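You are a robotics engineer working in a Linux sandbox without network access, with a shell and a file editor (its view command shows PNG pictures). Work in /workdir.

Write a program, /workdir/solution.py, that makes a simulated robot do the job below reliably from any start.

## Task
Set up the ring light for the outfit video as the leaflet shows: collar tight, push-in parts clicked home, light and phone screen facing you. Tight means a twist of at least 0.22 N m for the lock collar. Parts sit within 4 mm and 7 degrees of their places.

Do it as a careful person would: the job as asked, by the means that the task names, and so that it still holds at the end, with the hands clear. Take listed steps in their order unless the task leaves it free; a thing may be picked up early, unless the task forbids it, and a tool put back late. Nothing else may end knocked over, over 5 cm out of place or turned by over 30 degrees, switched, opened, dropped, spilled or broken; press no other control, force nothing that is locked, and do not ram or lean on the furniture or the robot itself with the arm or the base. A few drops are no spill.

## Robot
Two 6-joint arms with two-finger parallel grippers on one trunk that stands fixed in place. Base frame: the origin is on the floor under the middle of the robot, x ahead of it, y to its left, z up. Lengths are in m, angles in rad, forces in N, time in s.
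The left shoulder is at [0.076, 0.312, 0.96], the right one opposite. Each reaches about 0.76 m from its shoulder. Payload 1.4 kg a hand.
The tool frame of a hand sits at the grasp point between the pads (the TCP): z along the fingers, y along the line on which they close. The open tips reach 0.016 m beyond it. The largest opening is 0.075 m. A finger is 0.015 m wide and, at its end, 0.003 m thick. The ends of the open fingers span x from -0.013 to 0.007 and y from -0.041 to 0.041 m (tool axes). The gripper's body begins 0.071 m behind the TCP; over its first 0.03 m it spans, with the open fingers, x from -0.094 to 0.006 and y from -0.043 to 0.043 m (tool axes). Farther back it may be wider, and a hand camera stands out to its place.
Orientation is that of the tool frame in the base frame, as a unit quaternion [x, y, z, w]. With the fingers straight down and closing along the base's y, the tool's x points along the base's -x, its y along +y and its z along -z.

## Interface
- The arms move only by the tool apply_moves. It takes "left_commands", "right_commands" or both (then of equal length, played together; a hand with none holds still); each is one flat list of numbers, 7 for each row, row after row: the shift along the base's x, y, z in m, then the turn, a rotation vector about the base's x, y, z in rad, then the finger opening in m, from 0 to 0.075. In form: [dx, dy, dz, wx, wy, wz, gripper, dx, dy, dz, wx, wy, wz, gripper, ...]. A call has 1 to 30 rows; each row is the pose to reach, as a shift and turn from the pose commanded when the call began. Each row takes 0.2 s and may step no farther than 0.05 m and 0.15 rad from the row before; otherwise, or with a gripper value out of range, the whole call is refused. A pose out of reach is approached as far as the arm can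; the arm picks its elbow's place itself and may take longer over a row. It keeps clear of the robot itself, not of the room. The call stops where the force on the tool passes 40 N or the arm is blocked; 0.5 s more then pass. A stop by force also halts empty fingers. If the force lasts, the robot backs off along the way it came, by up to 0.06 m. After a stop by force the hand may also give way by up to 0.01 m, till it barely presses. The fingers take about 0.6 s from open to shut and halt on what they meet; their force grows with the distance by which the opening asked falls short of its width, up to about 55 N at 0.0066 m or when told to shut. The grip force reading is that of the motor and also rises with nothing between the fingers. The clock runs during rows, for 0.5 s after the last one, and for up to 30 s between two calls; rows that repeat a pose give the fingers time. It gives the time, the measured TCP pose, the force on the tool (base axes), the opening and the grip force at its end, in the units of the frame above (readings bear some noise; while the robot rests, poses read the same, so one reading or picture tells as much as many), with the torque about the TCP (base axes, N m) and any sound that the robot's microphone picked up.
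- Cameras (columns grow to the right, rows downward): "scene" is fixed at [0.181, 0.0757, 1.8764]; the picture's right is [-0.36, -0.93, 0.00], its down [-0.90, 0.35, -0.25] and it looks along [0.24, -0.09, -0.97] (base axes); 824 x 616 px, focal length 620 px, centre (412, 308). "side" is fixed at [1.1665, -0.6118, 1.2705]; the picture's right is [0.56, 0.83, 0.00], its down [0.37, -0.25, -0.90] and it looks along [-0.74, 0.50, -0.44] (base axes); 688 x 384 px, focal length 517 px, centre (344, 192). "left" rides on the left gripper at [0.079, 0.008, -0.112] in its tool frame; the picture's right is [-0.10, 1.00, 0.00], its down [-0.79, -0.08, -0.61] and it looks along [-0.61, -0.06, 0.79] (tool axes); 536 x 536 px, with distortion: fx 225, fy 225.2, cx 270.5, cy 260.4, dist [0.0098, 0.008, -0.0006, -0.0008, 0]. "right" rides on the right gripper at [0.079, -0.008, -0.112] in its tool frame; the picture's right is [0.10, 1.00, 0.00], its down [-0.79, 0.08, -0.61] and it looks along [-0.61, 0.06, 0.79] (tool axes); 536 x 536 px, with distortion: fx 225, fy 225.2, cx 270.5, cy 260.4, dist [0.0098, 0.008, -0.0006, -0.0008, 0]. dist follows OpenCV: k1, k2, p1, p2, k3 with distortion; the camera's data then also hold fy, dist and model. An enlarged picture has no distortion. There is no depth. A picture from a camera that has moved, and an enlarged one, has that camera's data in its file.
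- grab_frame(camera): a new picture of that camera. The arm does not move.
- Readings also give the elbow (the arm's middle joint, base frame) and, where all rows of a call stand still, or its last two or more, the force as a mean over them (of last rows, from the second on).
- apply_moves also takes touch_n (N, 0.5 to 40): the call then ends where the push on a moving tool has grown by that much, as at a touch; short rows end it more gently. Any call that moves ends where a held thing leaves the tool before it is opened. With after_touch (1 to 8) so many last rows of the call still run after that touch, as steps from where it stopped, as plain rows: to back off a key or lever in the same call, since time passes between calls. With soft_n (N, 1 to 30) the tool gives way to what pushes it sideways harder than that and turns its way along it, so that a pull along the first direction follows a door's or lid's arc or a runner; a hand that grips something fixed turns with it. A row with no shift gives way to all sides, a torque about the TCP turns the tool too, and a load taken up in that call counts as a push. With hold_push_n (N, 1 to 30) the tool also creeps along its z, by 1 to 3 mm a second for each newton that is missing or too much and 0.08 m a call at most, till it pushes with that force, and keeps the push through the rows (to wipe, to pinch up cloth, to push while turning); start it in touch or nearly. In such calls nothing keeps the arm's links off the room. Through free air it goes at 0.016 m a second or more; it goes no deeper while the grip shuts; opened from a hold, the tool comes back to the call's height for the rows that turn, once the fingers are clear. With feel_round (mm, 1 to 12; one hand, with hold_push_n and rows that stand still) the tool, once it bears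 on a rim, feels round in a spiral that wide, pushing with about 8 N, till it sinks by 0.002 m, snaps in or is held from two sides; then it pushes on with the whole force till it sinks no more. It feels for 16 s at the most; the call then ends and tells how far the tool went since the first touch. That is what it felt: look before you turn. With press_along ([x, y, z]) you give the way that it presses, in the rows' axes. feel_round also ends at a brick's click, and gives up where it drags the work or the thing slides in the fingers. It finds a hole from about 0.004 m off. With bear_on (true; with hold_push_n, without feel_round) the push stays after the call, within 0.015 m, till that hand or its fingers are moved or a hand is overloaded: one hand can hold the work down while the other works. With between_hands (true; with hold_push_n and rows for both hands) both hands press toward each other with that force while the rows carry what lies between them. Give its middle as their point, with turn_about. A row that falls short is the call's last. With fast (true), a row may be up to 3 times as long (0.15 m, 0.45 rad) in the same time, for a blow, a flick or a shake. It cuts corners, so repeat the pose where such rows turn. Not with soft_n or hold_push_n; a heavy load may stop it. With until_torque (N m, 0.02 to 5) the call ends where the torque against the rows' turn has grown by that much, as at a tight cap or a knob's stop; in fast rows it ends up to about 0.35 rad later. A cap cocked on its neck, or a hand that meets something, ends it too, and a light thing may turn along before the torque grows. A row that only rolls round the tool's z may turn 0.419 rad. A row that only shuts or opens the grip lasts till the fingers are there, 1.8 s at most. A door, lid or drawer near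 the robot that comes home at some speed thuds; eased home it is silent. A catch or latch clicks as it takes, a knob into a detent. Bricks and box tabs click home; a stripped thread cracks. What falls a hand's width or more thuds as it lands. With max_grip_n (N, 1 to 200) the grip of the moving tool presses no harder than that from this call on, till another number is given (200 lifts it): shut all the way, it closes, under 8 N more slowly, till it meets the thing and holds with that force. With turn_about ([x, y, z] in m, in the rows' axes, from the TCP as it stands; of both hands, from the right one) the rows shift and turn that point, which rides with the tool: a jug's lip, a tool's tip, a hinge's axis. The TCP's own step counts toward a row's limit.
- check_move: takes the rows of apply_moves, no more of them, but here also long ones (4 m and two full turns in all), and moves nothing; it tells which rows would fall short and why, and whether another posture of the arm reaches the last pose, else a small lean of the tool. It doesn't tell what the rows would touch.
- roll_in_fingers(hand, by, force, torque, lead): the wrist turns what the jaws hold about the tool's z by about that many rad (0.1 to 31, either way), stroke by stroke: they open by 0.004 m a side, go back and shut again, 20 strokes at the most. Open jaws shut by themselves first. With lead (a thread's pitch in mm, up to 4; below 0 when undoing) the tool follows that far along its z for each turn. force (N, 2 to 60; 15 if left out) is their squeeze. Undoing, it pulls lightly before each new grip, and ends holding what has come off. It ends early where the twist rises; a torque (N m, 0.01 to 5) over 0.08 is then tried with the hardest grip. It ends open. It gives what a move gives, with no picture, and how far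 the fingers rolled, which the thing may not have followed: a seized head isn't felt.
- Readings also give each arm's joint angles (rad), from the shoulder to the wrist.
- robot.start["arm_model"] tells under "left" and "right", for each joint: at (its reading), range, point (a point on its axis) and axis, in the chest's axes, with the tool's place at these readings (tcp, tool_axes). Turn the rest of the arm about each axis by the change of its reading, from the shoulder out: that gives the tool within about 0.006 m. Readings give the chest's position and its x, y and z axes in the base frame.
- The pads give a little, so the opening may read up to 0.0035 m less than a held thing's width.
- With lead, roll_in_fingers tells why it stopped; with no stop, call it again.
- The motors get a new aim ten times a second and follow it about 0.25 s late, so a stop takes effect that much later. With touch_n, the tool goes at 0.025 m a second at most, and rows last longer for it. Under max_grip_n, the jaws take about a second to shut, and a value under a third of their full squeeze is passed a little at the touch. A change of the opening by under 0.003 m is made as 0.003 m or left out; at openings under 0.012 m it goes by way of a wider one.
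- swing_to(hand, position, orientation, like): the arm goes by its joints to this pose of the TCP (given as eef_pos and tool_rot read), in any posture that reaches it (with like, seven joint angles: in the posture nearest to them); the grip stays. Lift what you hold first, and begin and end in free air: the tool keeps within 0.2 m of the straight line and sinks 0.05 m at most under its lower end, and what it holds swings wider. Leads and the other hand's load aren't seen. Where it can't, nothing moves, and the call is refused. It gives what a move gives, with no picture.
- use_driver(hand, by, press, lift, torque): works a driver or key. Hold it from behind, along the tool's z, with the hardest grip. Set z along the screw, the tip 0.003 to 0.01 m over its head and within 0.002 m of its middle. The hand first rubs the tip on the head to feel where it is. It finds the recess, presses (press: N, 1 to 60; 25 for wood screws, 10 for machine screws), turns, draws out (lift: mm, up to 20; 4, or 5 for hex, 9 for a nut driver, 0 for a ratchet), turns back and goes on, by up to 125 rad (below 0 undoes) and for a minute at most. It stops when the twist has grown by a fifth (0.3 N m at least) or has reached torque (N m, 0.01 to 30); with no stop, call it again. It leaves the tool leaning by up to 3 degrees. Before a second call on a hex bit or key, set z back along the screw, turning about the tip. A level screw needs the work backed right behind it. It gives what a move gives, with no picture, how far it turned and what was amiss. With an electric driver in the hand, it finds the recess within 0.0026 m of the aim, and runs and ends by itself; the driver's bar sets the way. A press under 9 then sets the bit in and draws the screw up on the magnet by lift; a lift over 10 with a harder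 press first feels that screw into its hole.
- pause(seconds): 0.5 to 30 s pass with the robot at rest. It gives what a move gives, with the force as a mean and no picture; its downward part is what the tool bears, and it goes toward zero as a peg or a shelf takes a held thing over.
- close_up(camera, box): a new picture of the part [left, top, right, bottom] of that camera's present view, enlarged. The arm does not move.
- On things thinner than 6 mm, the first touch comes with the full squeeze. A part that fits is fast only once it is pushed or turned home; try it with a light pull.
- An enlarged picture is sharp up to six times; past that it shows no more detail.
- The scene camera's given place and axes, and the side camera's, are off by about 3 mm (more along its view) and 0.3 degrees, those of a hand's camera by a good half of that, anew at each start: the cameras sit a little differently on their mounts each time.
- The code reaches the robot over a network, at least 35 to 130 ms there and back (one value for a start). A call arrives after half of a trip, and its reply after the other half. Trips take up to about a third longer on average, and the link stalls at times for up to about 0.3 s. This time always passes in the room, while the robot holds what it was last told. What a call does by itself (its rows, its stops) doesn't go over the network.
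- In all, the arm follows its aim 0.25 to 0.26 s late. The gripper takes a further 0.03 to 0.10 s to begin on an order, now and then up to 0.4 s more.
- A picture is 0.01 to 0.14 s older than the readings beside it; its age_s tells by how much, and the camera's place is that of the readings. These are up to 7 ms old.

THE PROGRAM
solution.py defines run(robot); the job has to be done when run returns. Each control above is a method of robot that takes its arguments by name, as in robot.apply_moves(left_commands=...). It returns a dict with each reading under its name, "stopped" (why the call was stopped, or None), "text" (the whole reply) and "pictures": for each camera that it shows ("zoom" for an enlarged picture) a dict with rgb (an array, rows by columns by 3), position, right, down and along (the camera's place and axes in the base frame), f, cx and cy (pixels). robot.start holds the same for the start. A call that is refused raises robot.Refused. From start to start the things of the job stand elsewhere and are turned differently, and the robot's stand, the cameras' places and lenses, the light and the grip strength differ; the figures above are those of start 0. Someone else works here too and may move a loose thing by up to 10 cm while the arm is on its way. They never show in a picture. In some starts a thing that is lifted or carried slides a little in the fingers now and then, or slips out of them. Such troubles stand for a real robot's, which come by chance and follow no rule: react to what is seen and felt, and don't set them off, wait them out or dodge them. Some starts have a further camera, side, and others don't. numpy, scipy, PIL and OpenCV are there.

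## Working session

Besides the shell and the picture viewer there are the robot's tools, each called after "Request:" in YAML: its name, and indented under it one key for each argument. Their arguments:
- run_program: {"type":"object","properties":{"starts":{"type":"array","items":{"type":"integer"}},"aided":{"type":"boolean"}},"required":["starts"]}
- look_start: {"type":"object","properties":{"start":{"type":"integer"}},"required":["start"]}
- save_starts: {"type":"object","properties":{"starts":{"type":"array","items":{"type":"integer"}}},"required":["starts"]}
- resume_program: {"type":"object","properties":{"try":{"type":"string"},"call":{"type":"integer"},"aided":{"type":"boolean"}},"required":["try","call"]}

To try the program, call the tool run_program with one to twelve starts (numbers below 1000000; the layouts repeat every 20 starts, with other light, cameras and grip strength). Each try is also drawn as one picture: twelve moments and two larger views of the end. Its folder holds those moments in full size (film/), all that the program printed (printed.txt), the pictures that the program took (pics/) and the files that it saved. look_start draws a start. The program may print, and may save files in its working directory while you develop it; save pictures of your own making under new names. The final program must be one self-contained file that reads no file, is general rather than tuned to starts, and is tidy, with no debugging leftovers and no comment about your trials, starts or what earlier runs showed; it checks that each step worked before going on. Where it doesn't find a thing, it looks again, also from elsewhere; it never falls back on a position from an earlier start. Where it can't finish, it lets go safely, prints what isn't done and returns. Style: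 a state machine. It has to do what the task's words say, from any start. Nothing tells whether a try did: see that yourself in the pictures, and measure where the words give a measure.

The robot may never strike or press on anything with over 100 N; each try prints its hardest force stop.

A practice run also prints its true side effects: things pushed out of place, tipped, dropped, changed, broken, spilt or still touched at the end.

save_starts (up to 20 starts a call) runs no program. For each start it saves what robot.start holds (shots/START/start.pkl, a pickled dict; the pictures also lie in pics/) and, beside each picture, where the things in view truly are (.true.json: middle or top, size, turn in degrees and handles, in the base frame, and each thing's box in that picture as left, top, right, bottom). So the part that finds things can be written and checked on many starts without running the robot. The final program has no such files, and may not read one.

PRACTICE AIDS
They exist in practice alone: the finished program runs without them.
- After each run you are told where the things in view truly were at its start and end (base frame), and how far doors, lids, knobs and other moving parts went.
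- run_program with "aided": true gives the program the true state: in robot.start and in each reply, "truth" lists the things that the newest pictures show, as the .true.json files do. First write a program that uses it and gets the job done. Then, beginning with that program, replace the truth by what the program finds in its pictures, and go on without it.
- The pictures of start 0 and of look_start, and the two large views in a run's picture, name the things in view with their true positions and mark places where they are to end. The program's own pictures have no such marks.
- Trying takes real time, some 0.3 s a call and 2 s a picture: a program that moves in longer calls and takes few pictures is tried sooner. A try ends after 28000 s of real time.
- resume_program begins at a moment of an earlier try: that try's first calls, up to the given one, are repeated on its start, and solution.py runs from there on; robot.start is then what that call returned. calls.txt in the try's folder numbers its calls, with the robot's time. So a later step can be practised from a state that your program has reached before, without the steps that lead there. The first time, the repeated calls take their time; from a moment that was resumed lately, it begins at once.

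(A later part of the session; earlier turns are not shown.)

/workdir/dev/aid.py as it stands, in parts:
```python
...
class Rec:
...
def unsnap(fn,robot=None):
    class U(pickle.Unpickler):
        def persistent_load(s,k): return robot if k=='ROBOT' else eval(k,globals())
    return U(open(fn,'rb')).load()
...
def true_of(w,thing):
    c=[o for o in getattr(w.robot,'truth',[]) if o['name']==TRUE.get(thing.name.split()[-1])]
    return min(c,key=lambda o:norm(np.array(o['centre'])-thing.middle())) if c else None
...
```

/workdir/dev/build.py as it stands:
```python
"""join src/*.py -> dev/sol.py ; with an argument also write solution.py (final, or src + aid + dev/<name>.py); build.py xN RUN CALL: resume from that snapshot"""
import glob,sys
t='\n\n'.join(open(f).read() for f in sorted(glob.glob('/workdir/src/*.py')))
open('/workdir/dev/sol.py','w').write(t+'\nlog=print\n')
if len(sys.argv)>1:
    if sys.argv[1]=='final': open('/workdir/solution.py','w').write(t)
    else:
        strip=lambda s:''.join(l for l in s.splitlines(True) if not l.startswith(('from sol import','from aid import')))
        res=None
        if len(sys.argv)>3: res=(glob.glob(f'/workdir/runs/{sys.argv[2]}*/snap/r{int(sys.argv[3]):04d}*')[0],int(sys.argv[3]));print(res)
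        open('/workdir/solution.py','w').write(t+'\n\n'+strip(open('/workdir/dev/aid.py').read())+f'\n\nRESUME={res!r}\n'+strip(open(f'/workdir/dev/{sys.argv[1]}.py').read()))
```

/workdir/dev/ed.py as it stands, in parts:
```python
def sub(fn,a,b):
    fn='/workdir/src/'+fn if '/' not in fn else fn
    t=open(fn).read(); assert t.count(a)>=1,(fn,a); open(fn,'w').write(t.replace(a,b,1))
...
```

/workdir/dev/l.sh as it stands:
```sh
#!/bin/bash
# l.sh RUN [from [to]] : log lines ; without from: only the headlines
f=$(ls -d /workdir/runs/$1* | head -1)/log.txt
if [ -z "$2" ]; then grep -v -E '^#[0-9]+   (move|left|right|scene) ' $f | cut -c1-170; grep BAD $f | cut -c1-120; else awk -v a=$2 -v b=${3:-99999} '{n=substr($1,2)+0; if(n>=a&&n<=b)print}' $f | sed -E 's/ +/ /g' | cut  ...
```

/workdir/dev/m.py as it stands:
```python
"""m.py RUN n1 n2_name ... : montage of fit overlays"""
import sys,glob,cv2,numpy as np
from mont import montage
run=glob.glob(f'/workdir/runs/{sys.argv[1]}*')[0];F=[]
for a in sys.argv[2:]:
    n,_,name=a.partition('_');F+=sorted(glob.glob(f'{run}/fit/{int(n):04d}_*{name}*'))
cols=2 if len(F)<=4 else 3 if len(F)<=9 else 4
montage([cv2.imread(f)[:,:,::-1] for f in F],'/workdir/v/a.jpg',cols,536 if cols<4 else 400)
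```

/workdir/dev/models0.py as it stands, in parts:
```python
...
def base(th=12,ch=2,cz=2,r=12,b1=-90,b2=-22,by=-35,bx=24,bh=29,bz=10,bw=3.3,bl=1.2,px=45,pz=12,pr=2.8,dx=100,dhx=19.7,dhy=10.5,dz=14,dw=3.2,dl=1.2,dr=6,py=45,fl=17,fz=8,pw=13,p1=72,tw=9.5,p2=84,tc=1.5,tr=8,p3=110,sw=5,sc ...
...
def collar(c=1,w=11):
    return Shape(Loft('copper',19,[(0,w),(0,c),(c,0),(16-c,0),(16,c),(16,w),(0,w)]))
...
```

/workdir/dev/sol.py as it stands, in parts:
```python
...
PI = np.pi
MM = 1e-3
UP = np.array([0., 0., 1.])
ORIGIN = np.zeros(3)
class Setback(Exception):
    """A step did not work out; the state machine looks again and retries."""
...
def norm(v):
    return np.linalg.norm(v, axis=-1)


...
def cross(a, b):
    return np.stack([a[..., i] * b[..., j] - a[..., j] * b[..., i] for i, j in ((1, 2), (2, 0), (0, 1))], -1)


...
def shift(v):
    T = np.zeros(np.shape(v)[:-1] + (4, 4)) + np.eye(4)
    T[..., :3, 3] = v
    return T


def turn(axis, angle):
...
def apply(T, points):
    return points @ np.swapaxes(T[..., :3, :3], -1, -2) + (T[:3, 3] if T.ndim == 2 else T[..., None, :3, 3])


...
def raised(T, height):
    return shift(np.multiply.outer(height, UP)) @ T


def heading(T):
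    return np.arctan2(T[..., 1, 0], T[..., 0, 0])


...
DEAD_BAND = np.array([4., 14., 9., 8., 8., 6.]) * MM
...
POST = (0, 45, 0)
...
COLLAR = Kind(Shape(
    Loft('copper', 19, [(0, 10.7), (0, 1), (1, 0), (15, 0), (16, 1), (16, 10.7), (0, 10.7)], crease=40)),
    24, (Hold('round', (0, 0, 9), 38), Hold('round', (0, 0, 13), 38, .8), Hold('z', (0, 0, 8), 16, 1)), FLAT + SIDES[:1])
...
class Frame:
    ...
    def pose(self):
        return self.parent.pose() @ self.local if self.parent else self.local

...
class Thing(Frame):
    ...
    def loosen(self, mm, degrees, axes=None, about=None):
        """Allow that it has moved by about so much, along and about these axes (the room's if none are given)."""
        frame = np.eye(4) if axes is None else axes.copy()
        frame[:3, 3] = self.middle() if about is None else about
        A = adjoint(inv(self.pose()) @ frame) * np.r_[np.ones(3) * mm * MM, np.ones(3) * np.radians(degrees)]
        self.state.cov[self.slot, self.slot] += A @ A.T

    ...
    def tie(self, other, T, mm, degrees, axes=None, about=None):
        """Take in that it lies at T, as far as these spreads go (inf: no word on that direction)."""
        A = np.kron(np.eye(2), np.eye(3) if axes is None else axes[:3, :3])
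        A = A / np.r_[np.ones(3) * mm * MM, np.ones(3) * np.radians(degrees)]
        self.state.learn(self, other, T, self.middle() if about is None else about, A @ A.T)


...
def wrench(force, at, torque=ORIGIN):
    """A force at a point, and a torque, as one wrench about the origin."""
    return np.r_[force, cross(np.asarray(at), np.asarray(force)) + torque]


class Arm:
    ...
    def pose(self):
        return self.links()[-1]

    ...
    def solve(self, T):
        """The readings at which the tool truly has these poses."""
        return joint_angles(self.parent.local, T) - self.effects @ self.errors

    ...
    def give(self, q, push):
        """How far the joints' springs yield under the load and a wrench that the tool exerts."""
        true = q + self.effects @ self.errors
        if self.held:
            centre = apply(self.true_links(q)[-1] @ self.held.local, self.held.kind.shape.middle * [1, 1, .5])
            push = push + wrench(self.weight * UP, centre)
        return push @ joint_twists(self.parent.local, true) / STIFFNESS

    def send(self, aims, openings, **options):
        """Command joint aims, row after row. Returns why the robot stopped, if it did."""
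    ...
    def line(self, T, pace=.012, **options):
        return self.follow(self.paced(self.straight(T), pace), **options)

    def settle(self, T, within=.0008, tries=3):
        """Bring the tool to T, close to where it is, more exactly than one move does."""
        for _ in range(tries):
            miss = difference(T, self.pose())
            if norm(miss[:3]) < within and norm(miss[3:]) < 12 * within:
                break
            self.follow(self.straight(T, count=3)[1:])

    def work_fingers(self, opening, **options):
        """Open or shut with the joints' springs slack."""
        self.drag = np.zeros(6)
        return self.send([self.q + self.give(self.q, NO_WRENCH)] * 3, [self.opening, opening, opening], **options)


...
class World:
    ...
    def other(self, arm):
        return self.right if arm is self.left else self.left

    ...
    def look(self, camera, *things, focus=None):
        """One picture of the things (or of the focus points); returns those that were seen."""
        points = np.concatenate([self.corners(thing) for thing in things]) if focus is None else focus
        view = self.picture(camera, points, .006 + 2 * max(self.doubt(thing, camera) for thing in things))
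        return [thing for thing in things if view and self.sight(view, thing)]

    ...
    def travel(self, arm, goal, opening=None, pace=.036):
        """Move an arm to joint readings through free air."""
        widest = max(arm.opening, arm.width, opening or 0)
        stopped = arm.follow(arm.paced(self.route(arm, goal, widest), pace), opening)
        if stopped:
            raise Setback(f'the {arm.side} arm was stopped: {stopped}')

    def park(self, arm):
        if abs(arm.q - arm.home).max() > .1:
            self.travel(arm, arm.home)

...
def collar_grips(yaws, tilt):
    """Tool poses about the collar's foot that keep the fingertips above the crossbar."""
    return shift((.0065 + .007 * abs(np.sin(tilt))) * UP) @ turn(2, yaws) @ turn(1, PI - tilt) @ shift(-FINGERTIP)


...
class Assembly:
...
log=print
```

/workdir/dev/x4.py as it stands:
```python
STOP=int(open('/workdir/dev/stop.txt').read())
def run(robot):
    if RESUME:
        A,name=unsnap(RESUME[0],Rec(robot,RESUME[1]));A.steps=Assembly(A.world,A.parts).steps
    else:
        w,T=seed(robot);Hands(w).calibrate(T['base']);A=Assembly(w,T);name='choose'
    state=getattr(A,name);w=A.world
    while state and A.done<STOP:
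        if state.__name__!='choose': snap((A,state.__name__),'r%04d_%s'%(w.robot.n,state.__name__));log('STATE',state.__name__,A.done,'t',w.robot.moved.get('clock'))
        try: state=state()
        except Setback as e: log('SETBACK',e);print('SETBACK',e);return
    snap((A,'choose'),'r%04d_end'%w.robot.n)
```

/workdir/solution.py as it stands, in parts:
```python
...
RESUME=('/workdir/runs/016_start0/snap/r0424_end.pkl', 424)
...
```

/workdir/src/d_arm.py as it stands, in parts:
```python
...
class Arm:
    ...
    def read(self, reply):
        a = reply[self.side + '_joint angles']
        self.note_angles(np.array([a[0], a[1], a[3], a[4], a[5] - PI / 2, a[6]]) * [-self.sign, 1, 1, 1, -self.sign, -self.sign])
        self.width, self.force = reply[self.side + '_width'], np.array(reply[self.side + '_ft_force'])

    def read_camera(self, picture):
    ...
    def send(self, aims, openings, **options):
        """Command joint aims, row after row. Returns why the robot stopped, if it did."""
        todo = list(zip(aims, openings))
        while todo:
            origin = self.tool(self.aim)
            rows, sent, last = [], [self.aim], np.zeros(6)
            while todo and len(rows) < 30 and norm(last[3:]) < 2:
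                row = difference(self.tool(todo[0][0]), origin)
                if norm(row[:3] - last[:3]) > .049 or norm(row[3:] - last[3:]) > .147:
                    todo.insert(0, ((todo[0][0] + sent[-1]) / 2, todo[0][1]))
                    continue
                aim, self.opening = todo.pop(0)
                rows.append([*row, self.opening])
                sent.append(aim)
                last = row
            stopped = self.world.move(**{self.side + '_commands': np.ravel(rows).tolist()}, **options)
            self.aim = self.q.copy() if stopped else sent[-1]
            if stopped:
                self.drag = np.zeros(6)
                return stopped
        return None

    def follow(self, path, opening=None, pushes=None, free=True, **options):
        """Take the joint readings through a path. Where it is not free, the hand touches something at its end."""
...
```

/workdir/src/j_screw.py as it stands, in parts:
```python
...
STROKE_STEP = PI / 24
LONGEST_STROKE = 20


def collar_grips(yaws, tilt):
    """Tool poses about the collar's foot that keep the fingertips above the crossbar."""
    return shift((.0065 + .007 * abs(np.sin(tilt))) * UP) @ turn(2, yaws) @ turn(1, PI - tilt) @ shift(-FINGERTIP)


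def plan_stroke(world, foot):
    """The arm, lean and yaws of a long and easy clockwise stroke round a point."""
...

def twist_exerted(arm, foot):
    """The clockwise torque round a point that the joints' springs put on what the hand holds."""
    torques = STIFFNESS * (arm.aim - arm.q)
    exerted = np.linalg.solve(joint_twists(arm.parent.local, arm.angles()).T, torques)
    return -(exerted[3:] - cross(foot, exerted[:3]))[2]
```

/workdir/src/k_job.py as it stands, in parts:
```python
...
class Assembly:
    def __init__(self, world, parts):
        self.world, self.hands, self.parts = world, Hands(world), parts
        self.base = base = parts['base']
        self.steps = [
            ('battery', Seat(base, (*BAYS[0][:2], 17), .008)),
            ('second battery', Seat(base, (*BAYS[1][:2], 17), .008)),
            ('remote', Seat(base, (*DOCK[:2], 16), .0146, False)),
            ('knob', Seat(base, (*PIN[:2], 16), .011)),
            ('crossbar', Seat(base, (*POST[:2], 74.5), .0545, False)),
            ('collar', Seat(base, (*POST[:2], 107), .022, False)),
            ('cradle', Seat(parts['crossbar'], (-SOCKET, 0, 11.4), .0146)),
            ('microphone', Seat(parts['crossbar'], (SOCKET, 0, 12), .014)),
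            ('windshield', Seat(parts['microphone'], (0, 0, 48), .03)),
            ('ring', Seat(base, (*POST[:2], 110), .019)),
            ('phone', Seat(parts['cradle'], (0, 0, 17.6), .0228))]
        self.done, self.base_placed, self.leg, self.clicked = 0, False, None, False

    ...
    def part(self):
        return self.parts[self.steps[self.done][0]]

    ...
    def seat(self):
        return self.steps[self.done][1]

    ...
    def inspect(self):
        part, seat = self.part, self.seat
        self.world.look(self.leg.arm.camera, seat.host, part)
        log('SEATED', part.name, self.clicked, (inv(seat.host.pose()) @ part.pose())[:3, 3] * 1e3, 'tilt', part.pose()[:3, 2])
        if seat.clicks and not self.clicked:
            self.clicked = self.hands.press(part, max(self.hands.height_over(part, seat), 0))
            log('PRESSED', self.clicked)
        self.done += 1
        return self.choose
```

Request:
resume_program:
  try: "016_start0"
  call: 424
  aided: true

```text
start 0: the program ran to its end; ended at 914 s after 198 calls; force stops 0; side effects: none; picture: runs/017_start0/film.png
truly, at the start (base frame, m): light stand base middle [0.545, 0.0, 0.793], turned -90.0 degrees; shutter remote middle [0.517, -0.205, 0.755], turned 151.0 degrees; crossbar middle [0.411, 0.218, 0.749], turned -97.0 degrees; phone middle [0.485, 0.345, 0.8], turned -90.0 degrees; battery pack middle [0.351, -0.205, 0.742], turned -176.0 degrees; battery pack middle [0.424, -0.313, 0.742], turned 6.0 degrees; dimmer knob middle [0.473, -0.453, 0.729], turned 111.0 degrees; lock collar middle [0.576, -0.414, 0.737], turned 168.0 degrees; ring light middle [0.605, 0.3, 0.82], turned -90.0 degrees; phone cradle middle [0.486, 0.215, 0.768], turned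 -90.0 degrees; microphone middle [0.654, -0.147, 0.74], turned -107.0 degrees; microphone windshield middle [0.587, -0.35, 0.747], turned -20.0 degrees; floral shorts middle [0.459, 0.569, 0.754], its own corners (two of the hem, then the upper outer ends) [[0.449, 0.523, 0.721], [0.578, 0.532, 0.721], [0.578, 0.636, 0.725], [0.429, 0.662, 0.722]], the middle of its top edge [0.535, 0.589, 0.721], 18% lying open
truly, at the end (base frame, m): light stand base middle [0.424, -0.148, 0.793], turned -92.0 degrees; shutter remote middle [0.385, -0.244, 0.771], turned -92.0 degrees; crossbar middle [0.468, -0.149, 0.817], turned -92.0 degrees; phone middle [0.481, 0.339, 0.8], turned -90.0 degrees; battery pack middle [0.39, -0.055, 0.759], turned -92.0 degrees; battery pack middle [0.388, -0.123, 0.759], turned 89.0 degrees; dimmer knob middle [0.387, -0.189, 0.755], turned 136.0 degrees; lock collar middle [0.469, -0.149, 0.824], turned -143.0 degrees; ring light middle [0.601, 0.293, 0.82], turned -90.0 degrees; phone cradle middle [0.481, 0.208, 0.768], turned -90.0 degrees; microphone middle [0.652, -0.155, 0.74], turned -17.0 degrees; microphone windshield middle [0.584, -0.356, 0.747], turned -7.0 degrees; beige felt board middle [0.499, -0.007, 0.731], turned -90.0 degrees; leaflet middle [0.805, 0.034, 0.853], turned -85.0 degrees; floral shorts middle [0.459, 0.569, 0.754], its own corners (two of the hem, then the upper outer ends) [[0.449, 0.523, 0.721], [0.578, 0.532, 0.721], [0.578, 0.636, 0.725], [0.429, 0.662, 0.722]], the middle of its top edge [0.535, 0.589, 0.721], 18% lying open
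```

```bash
cd /workdir/dev; ./l.sh 017 | cut -c1-110
```

```text
#424 right 0.0 [ 1.57 -1.05]
#426 COLLAR 0 [ 0.05 44.94 94.54] base [147.2  -79.94 -20.23] TRUE ([0.469, -0.149, 0.832], 54.0, 0)
#431 TURN 1.061 torque 0.519 w 37.3  their [-0.08, -0.18, 0.11] F [-6.7 -2.4 -0.3] 24.0 0.832 z 846.0
#432 TURN 0.532 torque 0.227 w 37.3  their [-0.02, 0.03, 0.06] F [4.4 1.7 1.3] -6.0 0.832 z 846.0
#433 TURN 0.005 torque 0.356 w 37.3  their [0.09, 0.03, 0.09] F [4.6 2.2 1.6] -36.0 0.832 z 846.0
#434 TURN -0.519 torque 0.801 w 37.3  their [0.09, 0.06, 0.07] F [7.6 2.2 0.1] -66.0 0.832 z 846.0
#435 TURN -1.044 torque 1.001 w 37.3  their [-0.08, 0.11, 0.09] F [6.  2.3 0.9] -96.0 0.832 z 846.0
#439 COLLAR 1 [ 0.11 44.87 94.  ] base [147.01 -80.   -19.85] TRUE ([0.469, -0.149, 0.832], -96.0, 0)
#443 TURN 1.061 torque 0.278 w 37.0  their [0.01, -0.08, 0.08] F [-6.7 -3.9  0. ] -126.0 0.832 z 843.0
#444 TURN 0.533 torque 0.165 w 37.0  their [0.03, 0.09, 0.08] F [3.2 0.7 0. ] -156.0 0.831 z 844.0
#445 TURN 0.010 torque 0.537 w 37.0  their [0.06, -0.01, 0.11] F [-1.9 -0.5 -0.6] 174.0 0.831 z 844.0
#446 TURN -0.514 torque 0.889 w 37.0  their [0.15, -0.07, 0.07] F [3.1 0.1 0. ] 144.0 0.831 z 843.0
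#447 TURN -1.040 torque 0.740 w 37.0  their [0.0, 0.1, 0.1] F [7.  2.1 0. ] 114.0 0.831 z 843.0
#451 COLLAR 2 [ 0.17 44.85 93.38] base [146.81 -79.94 -19.43] TRUE ([0.469, -0.149, 0.831], 114.0, 0)
#456 TURN 1.059 torque -0.406 w 37.0  their [0.06, -0.07, 0.12] F [-7.1 -2.8 -0.1] 84.0 0.831 z 844.0
#457 TURN 0.532 torque 0.011 w 37.0  their [0.08, 0.09, 0.07] F [ 0.2 -1.3 -0.6] 54.0 0.831 z 844.0
#458 TURN 0.013 torque 0.620 w 37.0  their [0.02, 0.03, 0.09] F [6.4 2.9 1. ] 24.0 0.831 z 845.0
#459 TURN -0.516 torque 0.851 w 37.0  their [-0.03, 0.09, 0.1] F [5.8 2.9 1.1] -6.0 0.831 z 844.0
#460 TURN -1.032 torque 0.832 w 37.0  their [-0.03, 0.05, 0.07] F [5.  2.  0.1] -36.0 0.83 z 844.0
#464 COLLAR 3 [ 0.24 44.8  92.62] base [146.77 -79.76 -19.45] TRUE ([0.469, -0.149, 0.83], -36.0, 0)
#468 TURN 1.058 torque 0.389 w 37.3  their [0.03, 0.06, 0.08] F [ 0.   0.1 -0.1] -65.0 0.83 z 844.0
#469 TURN 0.530 torque 0.068 w 37.0  their [-0.04, -0.08, 0.1] F [-6.5 -1.6  0.4] -95.0 0.83 z 844.0
#470 TURN 0.010 torque 0.619 w 37.3  their [0.12, 0.0, 0.07] F [ 4.4  1.8 -0.4] -125.0 0.83 z 844.0
#471 TURN -0.512 torque 1.429 w 37.3  their [0.03, 0.05, 0.09] F [4.1 0.4 0.1] -155.0 0.83 z 844.0
#472 TURN -1.041 torque 1.386 w 37.3  their [0.07, 0.02, 0.07] F [0.1 0.2 0.8] 175.0 0.83 z 843.0
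#476 COLLAR 4 [ 0.33 44.79 91.96] base [146.76 -79.72 -19.44] TRUE ([0.469, -0.149, 0.83], 175.0, 0)
#479 TURN 1.061 torque 0.782 w 37.3  their [0.03, -0.04, 0.1] F [-6.3 -3.2  0.3] 145.0 0.83 z 843.0
#480 TURN 0.537 torque 0.281 w 37.3  their [-0.05, -0.04, 0.12] F [-7.4 -2.3 -0.5] 115.0 0.83 z 842.0
#481 TURN 0.007 torque 0.517 w 37.3  their [0.11, 0.01, 0.05] F [ 2.9  0.2 -1.5] 85.0 0.829 z 843.0
#482 TURN -0.514 torque 1.333 w 37.3  their [0.11, -0.07, 0.09] F [ 1.4  0.5 -1.5] 55.0 0.829 z 842.0
#483 TURN -1.035 torque 1.978 w 37.3  their [0.08, -0.04, 0.08] F [5.  1.1 0.6] 25.0 0.829 z 842.0
#487 COLLAR 5 [ 0.4  44.8  91.47] base [146.71 -79.7  -18.94] TRUE ([0.469, -0.149, 0.829], 25.0, 0)
#490 TURN 1.064 torque 0.739 w 37.3  their [0.09, 0.01, 0.11] F [-9.1 -4.  -0.7] -3.0 0.829 z 842.0
#491 TURN 0.538 torque 0.390 w 37.3  their [0.03, 0.07, 0.07] F [-4.8 -2.   0.5] -33.0 0.829 z 842.0
#492 TURN 0.015 torque 0.312 w 37.3  their [0.06, 0.0, 0.08] F [ 0.8  0.9 -2. ] -63.0 0.829 z 842.0
#493 TURN -0.510 torque 0.600 w 37.3  their [-0.01, 0.02, 0.07] F [ 6.2  0.8 -0.3] -93.0 0.829 z 843.0
#494 TURN -1.029 torque 1.273 w 37.3  their [0.1, -0.06, 0.09] F [ 4.1  1.7 -0.3] -123.0 0.829 z 842.0
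#498 COLLAR 6 [ 0.45 44.81 90.95] base [146.64 -79.76 -18.55] TRUE ([0.469, -0.149, 0.829], -123.0, 0)
#502 TURN 1.069 torque 0.676 w 37.3  their [0.12, 0.1, 0.08] F [-2.8 -1.4  0.3] -152.0 0.828 z 841.0
#503 TURN 0.535 torque 0.187 w 37.3  their [0.01, -0.1, 0.1] F [-8.7 -3.7 -0.1] 178.0 0.828 z 841.0
#504 TURN 0.017 torque 0.504 w 37.3  their [-0.06, 0.03, 0.05] F [5.6 2.2 0.5] 148.0 0.828 z 841.0
#505 TURN -0.509 torque 1.148 w 37.3  their [0.01, -0.01, 0.08] F [2.3 0.7 0.7] 118.0 0.828 z 841.0
#506 TURN -1.036 torque 1.315 w 37.3  their [0.06, -0.05, 0.06] F [ 4.8  1.  -0.3] 88.0 0.828 z 841.0
#510 COLLAR 7 [ 0.51 44.83 90.34] base [146.67 -79.8  -18.77] TRUE ([0.469, -0.149, 0.828], 88.0, 0)
#515 TURN 1.057 torque 0.600 w 37.6  their [0.09, 0.05, 0.08] F [ 0.6  0.6 -0.6] 59.0 0.828 z 841.0
#516 TURN 0.535 torque 0.260 w 37.6  their [-0.11, 0.01, 0.1] F [ 0.3  0.2 -0.1] 29.0 0.828 z 841.0
#517 TURN 0.008 torque 0.539 w 37.6  their [0.16, 0.03, 0.08] F [3.8 0.2 0. ] -1.0 0.828 z 841.0
#518 TURN -0.517 torque 0.585 w 37.6  their [0.02, 0.08, 0.12] F [8.4 1.2 0.1] -31.0 0.827 z 841.0
#519 TURN -1.037 torque 1.024 w 37.6  their [-0.09, 0.08, 0.11] F [7.6 3.6 0.4] -61.0 0.827 z 841.0
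#523 COLLAR 8 [ 0.54 44.82 89.85] base [146.68 -79.78 -18.51] TRUE ([0.469, -0.149, 0.827], -61.0, 0)
#528 TURN 1.058 torque 0.401 w 37.6  their [0.1, 0.16, 0.07] F [ 1.7 -0.3 -1. ] -90.0 0.827 z 841.0
#529 TURN 0.526 torque 0.247 w 37.6  their [-0.05, 0.0, 0.1] F [-5.3 -0.7 -0.1] -120.0 0.827 z 840.0
#530 TURN 0.010 torque 0.245 w 37.6  their [-0.01, 0.01, 0.09] F [6.6 2.1 0. ] -149.0 0.827 z 840.0
#531 TURN -0.516 torque 0.719 w 37.6  their [-0.06, 0.08, 0.04] F [8.4 1.8 1.6] -179.0 0.827 z 841.0
#532 TURN -1.038 torque 0.959 w 37.6  their [0.08, -0.09, 0.09] F [ 0.4  0.8 -0.4] 152.0 0.827 z 840.0
#536 COLLAR 9 [ 0.58 44.84 89.15] base [146.61 -79.76 -19.13] TRUE ([0.469, -0.149, 0.827], 152.0, 0)
#541 TURN 1.062 torque 0.386 w 37.3  their [0.03, 0.04, 0.12] F [-4.8 -2.5  0.3] 123.0 0.827 z 840.0
#542 TURN 0.535 torque 0.161 w 37.3  their [0.08, 0.09, 0.11] F [3.5 0.9 0.1] 93.0 0.826 z 841.0
#543 TURN 0.012 torque 0.531 w 37.3  their [0.07, -0.05, 0.08] F [3.3 0.3 0.4] 63.0 0.826 z 841.0
#544 TURN -0.510 torque 0.799 w 37.3  their [-0.09, 0.08, 0.06] F [7.7 2.4 1. ] 34.0 0.826 z 840.0
#545 TURN -1.038 torque 0.964 w 37.3  their [0.07, -0.08, 0.1] F [3.4 0.3 0.2] 4.0 0.826 z 840.0
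#549 COLLAR 10 [ 0.61 44.85 88.57] base [146.54 -79.83 -19.17] TRUE ([0.469, -0.149, 0.826], 4.0, 0)
#552 TURN 1.065 torque 0.565 w 37.3  their [0.05, 0.13, 0.11] F [-3.5 -2.   0.8] -24.0 0.826 z 840.0
#553 TURN 0.537 torque 0.097 w 37.3  their [-0.01, -0.12, 0.04] F [-4.8 -2.5 -0.2] -54.0 0.826 z 840.0
#554 TURN 0.013 torque 0.635 w 37.0  their [0.05, 0.09, 0.07] F [5.4 1.7 0.9] -83.0 0.826 z 840.0
#555 TURN -0.508 torque 1.517 w 37.0  their [-0.09, 0.05, 0.1] F [7.1 2.6 1.1] -111.0 0.826 z 840.0
#556 TURN -1.039 torque 1.488 w 36.6  their [0.05, 0.07, 0.08] F [6.2 2.8 0.2] -135.0 0.825 z 840.0
#560 COLLAR 11 [ 0.63 44.86 88.05] base [146.55 -79.87 -18.73] TRUE ([0.469, -0.149, 0.825], -135.0, 0)
#565 TURN 1.057 torque 0.433 w 36.6  their [0.02, -0.01, 0.09] F [-5.8 -3.9  0.1] -164.0 0.825 z 838.0
#566 TURN 0.530 torque 0.170 w 36.6  their [0.02, 0.02, 0.08] F [-7.2 -3.8  0.2] 166.0 0.825 z 838.0
#567 TURN 0.010 torque 0.573 w 36.6  their [0.01, 0.06, 0.12] F [8.3 2.3 1. ] 136.0 0.825 z 839.0
#568 TURN -0.508 torque 1.623 w 36.6  their [0.11, -0.04, 0.13] F [ 1.7 -0.1  0.4] 107.0 0.825 z 838.0
#569 TURN -1.037 torque 1.505 w 36.6  their [0.1, -0.09, 0.08] F [ 0.7 -0.1  0.5] 76.0 0.825 z 837.0
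#573 COLLAR 12 [ 0.67 44.87 87.37] base [146.54 -79.86 -18.68] TRUE ([0.469, -0.149, 0.825], 76.0, 0)
#576 TURN 1.064 torque 0.537 w 36.6  their [0.08, -0.04, 0.08] F [-8.3 -3.4 -0.1] 47.0 0.825 z 837.0
#577 TURN 0.538 torque 0.372 w 36.6  their [-0.01, 0.0, 0.1] F [-5.9 -1.9 -0.2] 17.0 0.825 z 838.0
#578 TURN 0.015 torque 0.431 w 36.6  their [0.09, 0.08, 0.12] F [ 6.9  0.3 -0.3] -13.0 0.824 z 838.0
#579 TURN -0.501 torque 0.985 w 36.6  their [0.09, -0.06, 0.06] F [ 4.8  0.5 -0.8] -43.0 0.824 z 838.0
#580 TURN -1.032 torque 0.861 w 36.6  their [0.03, -0.04, 0.1] F [-3.3 -0.4 -2. ] -73.0 0.824 z 838.0
#584 COLLAR 13 [ 0.7  44.87 86.89] base [146.5  -79.81 -18.02] TRUE ([0.469, -0.149, 0.824], -73.0, 0)
#588 TURN 1.061 torque 0.476 w 36.6  their [0.09, 0.04, 0.06] F [-5.8 -2.2 -0.5] -103.0 0.824 z 837.0
#589 TURN 0.532 torque 0.308 w 36.6  their [-0.08, 0.0, 0.08] F [-5.3 -1.3 -0.9] -133.0 0.824 z 836.0
#590 TURN 0.008 torque 0.172 w 37.3  their [0.04, -0.06, 0.02] F [-0.4 -0.9 -2.2] -140.0 0.824 z 836.0
#591 TURN -0.512 torque 0.195 w 37.0  their [0.07, -0.04, 0.09] F [2.8 0.1 1. ] -140.0 0.824 z 836.0
#592 TURN -1.039 torque 0.465 w 36.6  their [-0.01, 0.01, 0.13] F [6.9 0.6 0.4] -141.0 0.824 z 836.0
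#596 COLLAR 14 [ 0.72 44.89 86.51] base [146.54 -79.88 -18.28] TRUE ([0.469, -0.149, 0.824], -141.0, 0)
#601 TURN 1.077 torque 0.792 w 36.6  their [0.01, 0.03, 0.1] F [-2.9 -1.2  0.7] -141.0 0.824 z 838.0
#602 TURN 0.533 torque 0.238 w 23.1  their [-0.02, -0.03, -0.02] F [-4.2 -0.5 -0.2] -141.0 0.824 z 838.0
#603 SAYS ['stopped in row 1 (right hand): the held thing left the tool; the commanded pose is now the measure
#603 TURN 0.504 torque -0.000 w 8.6  their [-0.02, -0.05, -0.07] F [6.4 3.8 0.2] -141.0 0.824 z 838.0
#604 TURN -0.541 torque -0.080 w 0.0  their [0.01, -0.13, 0.03] F [ 4.8  0.4 -0.7] -141.0 0.824 z 838.0
#605 TURN -1.064 torque -0.194 w 0.0  their [0.03, 0.01, 0.02] F [ 7.5  2.  -0.3] -141.0 0.824 z 838.0
#609 COLLAR 15 [ 0.73 44.89 86.37] base [146.61 -79.94 -19.19] TRUE ([0.469, -0.149, 0.824], -142.0, 0)
#614 TURN 1.057 torque 0.122 w 37.3  their [0.0, -0.1, 0.07] F [-7.7 -3.6 -0.8] -142.0 0.824 z 838.0
#615 TURN 0.535 torque 0.122 w 37.3  their [0.05, -0.03, 0.08] F [-5.  -1.9  0.3] -142.0 0.824 z 837.0
#616 TURN 0.013 torque 0.782 w 37.3  their [0.0, 0.04, 0.11] F [5.4 1.5 0.8] -142.0 0.824 z 838.0
#617 TURN -0.515 torque 1.498 w 37.3  their [0.12, -0.03, 0.07] F [ 3.6 -0.1 -0.1] -142.0 0.824 z 837.0
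#618 TURN -1.038 torque 2.058 w 36.6  their [0.1, -0.06, 0.1] F [ 2.  -0.5  0.1] -143.0 0.824 z 837.0
#622 COLLAR [ 0.73 44.89 86.37] TRUE ([0.469, -0.149, 0.824], -143.0, 0)
```

```bash
cd /workdir/dev
cat > x7.py <<'E'
def run(robot):
    A,name=unsnap(RESUME[0],Rec(robot,RESUME[1]));A.steps=Assembly(A.world,A.parts).steps;w=A.world;H=A.hands
    c=A.parts['collar'];base=A.base;arm=w.right
    def foot(): return apply(base.pose(),np.array([0,.045,.0863]))
    def tool(y): return shift(foot())@collar_grips(np.array(y),0.)
    ys=np.arange(-2,2,.05);y0=ys[abs(arm.solve(tool(ys))[:,5]).argmin()]+.2;log(y0,arm.solve(tool(y0)))
    w.travel(arm,arm.solve(raised(tool(y0),.02)),.05)
    w.look(arm.camera,base,c)
    arm.line(tool(y0),.008);w.look(arm.camera,base,c);arm.settle(tool(y0),.001,3)
    arm.work_fingers(0.,max_grip_n=200.)
    def say(tag): log(tag,'lag6 %.3f q6 %.3f w %.1f'%(arm.aim[5]-arm.q[5],arm.q[5],arm.width*1e3),w.heard,'their',w.robot.moved['right_ft_torque'],'F',arm.force,'grip',w.robot.moved['right_grasp_force'],true_of(w,c)['yaw'],true_of(w,base)['yaw'])
    say('shut')
    for t in (.1,.2,.2,.3,.3,.3,.3,.4,.4,.4,.5,.5,.5,.6,.6,.7,.7,.8,.9,1.,1.2,1.5):
        y=heading(arm.pose()@turn(1,PI));q=arm.solve(tool([y-.001]*3));arm.drag=np.array([0,0,0,0,0,1.])
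        arm.send(q+DEAD_BAND*arm.drag+arm.give(q[0],wrench(ORIGIN,ORIGIN,-t*UP)),[0.]*3)
        say('ff %.1f'%t)
        if w.heard.replace('snap','') or y<y0-.8: break
    arm.work_fingers(.05)
E
python build.py x7 017 622
```

```text
('/workdir/runs/017_start0/snap/r0622_end.pkl', 622)
```

Request:
resume_program:
  try: "017_start0"
  call: 622
  aided: true

```text
start 0: the program ran to its end; ended at 953 s after 31 calls; force stops 0; side effects: none; picture: runs/018_start0/film.png
truly, at the start (base frame, m): light stand base middle [0.545, 0.0, 0.793], turned -90.0 degrees; shutter remote middle [0.517, -0.205, 0.755], turned 151.0 degrees; crossbar middle [0.411, 0.218, 0.749], turned -97.0 degrees; phone middle [0.485, 0.345, 0.8], turned -90.0 degrees; battery pack middle [0.351, -0.205, 0.742], turned -176.0 degrees; battery pack middle [0.424, -0.313, 0.742], turned 6.0 degrees; dimmer knob middle [0.473, -0.453, 0.729], turned 111.0 degrees; lock collar middle [0.576, -0.414, 0.737], turned 168.0 degrees; ring light middle [0.605, 0.3, 0.82], turned -90.0 degrees; phone cradle middle [0.486, 0.215, 0.768], turned -90.0 degrees; microphone middle [0.654, -0.147, 0.74], turned -107.0 degrees; microphone windshield middle [0.587, -0.35, 0.747], turned -20.0 degrees; floral shorts middle [0.459, 0.569, 0.754], its own corners (two of the hem, then the upper outer ends) [[0.449, 0.523, 0.721], [0.578, 0.532, 0.721], [0.578, 0.636, 0.725], [0.429, 0.662, 0.722]], the middle of its top edge [0.535, 0.589, 0.721], 18% lying open
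truly, at the end (base frame, m): light stand base middle [0.424, -0.148, 0.793], turned -92.0 degrees; shutter remote middle [0.385, -0.244, 0.771], turned -92.0 degrees; crossbar middle [0.468, -0.149, 0.817], turned -92.0 degrees; phone middle [0.481, 0.339, 0.8], turned -90.0 degrees; battery pack middle [0.39, -0.055, 0.759], turned -92.0 degrees; battery pack middle [0.389, -0.123, 0.759], turned 88.0 degrees; dimmer knob middle [0.387, -0.189, 0.755], turned 136.0 degrees; lock collar middle [0.469, -0.149, 0.824], turned -152.0 degrees; ring light middle [0.601, 0.293, 0.82], turned -90.0 degrees; phone cradle middle [0.481, 0.208, 0.768], turned -90.0 degrees; microphone middle [0.652, -0.155, 0.74], turned -17.0 degrees; microphone windshield middle [0.584, -0.356, 0.747], turned -7.0 degrees; beige felt board middle [0.5, -0.007, 0.731], turned -90.0 degrees; leaflet middle [0.805, 0.034, 0.853], turned -85.0 degrees; floral shorts middle [0.459, 0.569, 0.754], its own corners (two of the hem, then the upper outer ends) [[0.449, 0.523, 0.721], [0.578, 0.532, 0.721], [0.578, 0.636, 0.725], [0.429, 0.662, 0.722]], the middle of its top edge [0.535, 0.589, 0.721], 18% lying open
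```

```bash
cd /workdir/dev; ./l.sh 018 | cut -c1-140; python m.py 017 596_collar 609_collar
```

```text
#622 0.5500000000000023 [ 0.36  0.94  1.01  1.2  -0.01 -0.17]
#630 shut lag6 -0.002 q6 -0.166 w 36.6  their [0.06, 0.12, -0.02] F [ 1.8 -0.4 -0.1] grip 55.6 -143.0 -92.0
#631 ff 0.1 lag6 0.015 q6 -0.164 w 36.6  their [-0.05, 0.04, 0.05] F [ 0.5  0.8 -0.9] grip 55.0 -143.0 -92.0
#632 ff 0.2 lag6 0.025 q6 -0.162 w 36.6  their [-0.2, -0.18, 0.22] F [ 1.9  1.  -1.3] grip 54.8 -143.0 -92.0
#633 ff 0.2 lag6 0.026 q6 -0.161 w 36.6  their [-0.26, -0.18, 0.21] F [ 0.  -0.1 -1.4] grip 55.2 -143.0 -92.0
#634 ff 0.3 lag6 0.031 q6 -0.155 w 36.6  their [-0.18, -0.13, 0.25] F [-0.3  1.3 -1.2] grip 55.3 -143.0 -92.0
#635 ff 0.3 lag6 0.033 q6 -0.150 w 36.6  their [0.08, 0.01, 0.21] F [ 0.7  0.1 -1.5] grip 54.3 -143.0 -92.0
#636 ff 0.3 lag6 0.035 q6 -0.147 w 36.6  their [0.06, 0.04, 0.23] F [ 0.8 -0.4 -1.3] grip 54.2 -143.0 -92.0
#637 ff 0.3 lag6 0.031 q6 -0.141 w 36.6  their [0.01, 0.04, 0.26] F [ 0.3  1.  -0.2] grip 54.2 -143.0 -92.0
#638 ff 0.4 lag6 0.023 q6 -0.117 w 36.3  their [0.05, -0.05, 0.14] F [ 0.2  0.8 -0.4] grip 53.4 -143.0 -92.0
#639 ff 0.4 lag6 0.016 q6 -0.086 w 36.3  their [0.07, 0.2, 0.04] F [-1.2 -0.6 -3. ] grip 52.7 -143.0 -92.0
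#640 ff 0.4 lag6 0.026 q6 -0.065 w 36.0  their [0.08, 0.16, 0.16] F [-5.1 -1.2 -3.5] grip 51.2 -143.0 -92.0
#641 ff 0.5 lag6 0.041 q6 -0.049 w 36.0  their [-0.03, 0.0, 0.32] F [-4.7 -2.  -3.4] grip 51.4 -143.0 -92.0
#642 ff 0.5 lag6 0.045 q6 -0.037 w 36.0  their [0.08, 0.14, 0.33] F [-2.4 -0.9 -3.1] grip 50.1 -143.0 -92.0
#643 ff 0.5 lag6 0.043 q6 -0.024 w 36.0  their [0.15, 0.11, 0.37] F [-4.6 -1.7 -2.6] grip 50.3 -143.0 -92.0
#644 ff 0.6 lag6 0.052 q6 -0.009 w 35.6  their [0.15, 0.11, 0.45] F [-4.7 -1.9 -3.7] grip 50.0 -144.0 -92.0
#645 ff 0.6 lag6 0.054 q6 0.003 w 35.6  their [-0.04, -0.01, 0.45] F [-5.6 -2.6 -3.2] grip 50.8 -145.0 -92.0
#646 ff 0.7 lag6 0.059 q6 0.019 w 35.6  their [0.02, 0.1, 0.46] F [ 1.3  0.1 -1.9] grip 50.3 -145.0 -92.0
#647 ff 0.7 lag6 0.064 q6 0.030 w 35.6  their [0.05, 0.07, 0.52] F [-2.3 -0.4 -1.8] grip 50.2 -146.0 -92.0
#648 ff 0.8 lag6 0.064 q6 0.052 w 35.6  their [0.02, 0.07, 0.6] F [-0.2 -0.1 -1.4] grip 50.5 -146.0 -92.0
#649 ff 0.9 lag6 0.071 q6 0.075 w 35.6  their [-0.14, 0.02, 0.69] F [-1.2 -0.1 -3.2] grip 50.2 -148.0 -92.0
#650 ff 1.0 lag6 0.079 q6 0.101 w 36.0  their [-0.01, 0.05, 0.68] F [ 1.5  0.4 -1.5] grip 50.8 -148.0 -92.0
#651 ff 1.2 lag6 0.090 q6 0.136 w 36.0  their [-0.1, 0.03, 0.9] F [-2.8 -1.6 -2. ] grip 51.0 -150.0 -92.0
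#652 ff 1.5 lag6 0.094 q6 0.197 w 36.0  their [-0.07, 0.02, 0.83] F [-0.8  0.2 -1.6] grip 52.1 -152.0 -92.0
```

```bash
cd /workdir/dev
python - <<'E'
from ed import *
s=open('../src/j_screw.py').read()
s=s[:s.index('def twist_exerted')]
s=s.replace("LONGEST_STROKE = 20\n","""LONGEST_STROKE = 20
GENTLE_STROKE = 1.7
MOST_STROKES = 45
COLLAR_DOWN = .0863
COLLAR_WIDTH = .037
COLLAR_JAWS = .056
TIGHT_READING = .42
""")
s+='''def bears_twist(arm, foot):
    """Lean on the gripped collar with a set torque; whether the wrist's reading stays well above tight."""
    steady = 0
    for _ in range(14):
        arm.drag = np.array([0, 0, 0, 0, 0, 1.])
        if arm.follow([arm.q] * 3, pushes=[wrench(ORIGIN, foot, -UP * (TIGHT_READING + .18))] * 3, free=False):
            break
        reading = (arm.torque + cross(arm.pose()[:3, 3] - foot, arm.force))[2]
        log('TWIST', reading, arm.width)
        steady = steady + 1 if reading > TIGHT_READING and abs(arm.width - COLLAR_WIDTH) < .004 else 0
        if steady == 2:
            return True
    return False


def screw_down(world, collar):
    """Run the collar down its thread, the last turn slowly, until it is tight on the crossbar."""
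    base = collar.parent

    def foot():
        return apply(base.pose(), np.array(POST) * MM + collar.local[2, 3] * UP)

    def tool(yaw, height=0.):
        return shift(foot() + height * UP) @ collar_grips(yaw, tilt)

    arm, tilt, yaws = plan_stroke(world, foot())
    world.park(world.other(arm))
    world.travel(arm, arm.solve(tool(yaws[0], .04)), COLLAR_JAWS)
    stopped, heights = None, []
    for _ in range(MOST_STROKES):
        collar.loosen([.1, .1, .7], .2)
        base.loosen([.5, .5, .1], [.1, .1, .5])
        if collar not in world.look(arm.camera, base, collar):
            raise Setback('the collar is not on its thread')
        heights.append(collar.local[2, 3] - COLLAR_DOWN)
        log('COLLAR', heights[-1] * 1e3, stopped)
        gentle = bool(stopped) or heights[-1] < .0016
        arm.line(tool(yaws[0]), .008)
        arm.settle(tool(yaws[0]), .002, 2)
        arm.work_fingers(0., max_grip_n=200. if gentle else 20.)
        stroke = np.linspace(yaws[0], max(yaws[-1], yaws[0] - GENTLE_STROKE), 30) if gentle else yaws
        stalled = len(heights) > 3 and heights[-4] - heights[-1] < .0005
        tight = False
        if abs(arm.width - COLLAR_WIDTH) < .004:
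            pushes = [wrench(-3 * UP * (stalled and heights[-1] > .006), foot())] * len(stroke[1:])
            stopped = arm.follow(arm.solve(tool(stroke[1:])), pushes=pushes, free=False, until_torque=.3 if gentle else .2)
            tight = gentle and (stopped or stalled) and heights[-1] < .0025 and bears_twist(arm, foot())
        arm.work_fingers(COLLAR_JAWS)
        if tight:
            arm.line(raised(arm.pose(), .05), .01)
            return
        turned = (yaws[0] - heading(arm.pose() @ turn(1, PI)) + 1) % (2 * PI) - 1
        arm.follow(arm.solve(tool(np.linspace(yaws[0] - turned, yaws[0], 2 + int(abs(turned) / STROKE_STEP)), .004)))
    raise Setback('the collar does not tighten')
'''
open('../src/j_screw.py','w').write(s)
sub('d_arm.py',"""        self.width, self.force = reply[self.side + '_width'], np.array(reply[self.side + '_ft_force'])
""","""        self.width = reply[self.side + '_width']
        self.force, self.torque = np.array(reply[self.side + '_ft_force']), np.array(reply[self.side + '_ft_torque'])
""")
sub('d_arm.py',"norm(last[3:]) < 2:","norm(last[3:]) < 2.7:")
sub('k_job.py',"(*POST[:2], 107), .022, False)","(*POST[:2], 96), .033, False)")
sub('k_job.py',"""        self.done += 1
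        return self.choose
""","""        if part.kind is COLLAR:
            return self.screw
        self.done += 1
        return self.choose

    def screw(self):
        self.part.tie(self.base, self.seat.pose(), [.2, .2, 3], [.5, .5, np.inf])
        screw_down(self.world, self.part)
        self.done += 1
        return self.choose
""") if False else None
s=open('../src/k_job.py').read().rstrip('\n')
s=s.replace("""        self.done += 1
        return self.choose""","""        if part.kind is COLLAR:
            return self.screw
        self.done += 1
        return self.choose

    def screw(self):
        screw_down(self.world, self.part)
        self.done += 1
        return self.choose
""")
open('../src/k_job.py','w').write(s)
s=open('x4.py').read()
s=s.replace("A.steps=Assembly(A.world,A.parts).steps\n","A.steps=Assembly(A.world,A.parts).steps\n        L=dict(A=A,name=name,w=A.world);exec(open('/workdir/dev/over.py').read(),globals(),L);name=L['name']\n")
open('x4.py','w').write(s)
E
cat ed.py; echo "A.done=5" > over.py; echo 11 > stop.txt; python build.py x4 017 560
```

```text
def sub(fn,a,b):
    fn='/workdir/src/'+fn if '/' not in fn else fn
    t=open(fn).read(); assert t.count(a)>=1,(fn,a); open(fn,'w').write(t.replace(a,b,1))
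def span(fn,a,b,new):
    """replace from a up to (not including) b ; b=None: to the end"""
    fn='/workdir/src/'+fn if '/' not in fn else fn
    t=open(fn).read();i=t.index(a);j=t.index(b,i+1) if b else len(t);open(fn,'w').write(t[:i]+new+t[j:])
('/workdir/runs/017_start0/snap/r0560_stroke.pkl', 560)
```

Request:
resume_program:
  try: "017_start0"
  call: 560
  aided: true

```text
start 0: the program ran to its end; ended at 932 s after 68 calls; force stops 0; side effects: none; picture: runs/019_start0/film.png
truly, at the start (base frame, m): light stand base middle [0.545, 0.0, 0.793], turned -90.0 degrees; shutter remote middle [0.517, -0.205, 0.755], turned 151.0 degrees; crossbar middle [0.411, 0.218, 0.749], turned -97.0 degrees; phone middle [0.485, 0.345, 0.8], turned -90.0 degrees; battery pack middle [0.351, -0.205, 0.742], turned -176.0 degrees; battery pack middle [0.424, -0.313, 0.742], turned 6.0 degrees; dimmer knob middle [0.473, -0.453, 0.729], turned 111.0 degrees; lock collar middle [0.576, -0.414, 0.737], turned 168.0 degrees; ring light middle [0.605, 0.3, 0.82], turned -90.0 degrees; phone cradle middle [0.486, 0.215, 0.768], turned -90.0 degrees; microphone middle [0.654, -0.147, 0.74], turned -107.0 degrees; microphone windshield middle [0.587, -0.35, 0.747], turned -20.0 degrees; floral shorts middle [0.459, 0.569, 0.754], its own corners (two of the hem, then the upper outer ends) [[0.449, 0.523, 0.721], [0.578, 0.532, 0.721], [0.578, 0.636, 0.725], [0.429, 0.662, 0.722]], the middle of its top edge [0.535, 0.589, 0.721], 18% lying open
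truly, at the end (base frame, m): light stand base middle [0.424, -0.148, 0.793], turned -91.0 degrees; shutter remote middle [0.386, -0.244, 0.771], turned -92.0 degrees; crossbar middle [0.468, -0.149, 0.817], turned -91.0 degrees; phone middle [0.481, 0.339, 0.8], turned -90.0 degrees; battery pack middle [0.39, -0.055, 0.759], turned -92.0 degrees; battery pack middle [0.389, -0.123, 0.759], turned 89.0 degrees; dimmer knob middle [0.387, -0.189, 0.755], turned 136.0 degrees; lock collar middle [0.469, -0.149, 0.824], turned -144.0 degrees; ring light middle [0.601, 0.293, 0.82], turned -90.0 degrees; phone cradle middle [0.472, -0.014, 0.856], turned -90.0 degrees; microphone middle [0.652, -0.155, 0.74], turned -17.0 degrees; microphone windshield middle [0.584, -0.356, 0.747], turned -7.0 degrees; beige felt board middle [0.499, -0.007, 0.731], turned -90.0 degrees; leaflet middle [0.805, 0.034, 0.853], turned -85.0 degrees
SETBACK no fingertip reaches the cradle
```

```bash
cd /workdir/dev; ./l.sh 019 | cut -c1-140
```

```text
#560 STATE screw 5 t 815.1
#562 COLLAR 1.953874982215817 None
#569 COLLAR 1.1734731610868883 None
#577 COLLAR 0.6726513285011948 None
#585 COLLAR 0.4473677095331169 None
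#588 SAYS ['stopped in row 16 (right hand): the torque grew by the amount asked; the commanded pose is now the measured one']
#589 TWIST 0.3599612500011217 0.0356
#590 TWIST 0.4616735090497849 0.0356
#591 TWIST 0.4781809787035089 0.0356
#593 STATE fetch 6 t 885.1
#593 PLAN cradle left legs 1 price 1.6 w 0.0277 tilt 29 -> 30 cpu0.0
#605 STATE insert 6 t 904.5
#622 HEIGHT [-0.23 -0.68  1.54 -4.07  4.53  8.  ]
#627 STATE inspect 6 t 932.2
#628 SEATED cradle False [-134.5     0.43   12.38] tilt [0.02 0.02 1.  ]
#628 SETBACK no fingertip reaches the cradle
#611   scene cradle BAD moved [0. 0. 0.] 0.0deg err [ 0.7  1.  -1.8] cpu0.0
#615   scene cradle BAD moved [0. 0. 0.] 0.0deg err [ 1.4  1.8 -2.1] cpu0.0
```

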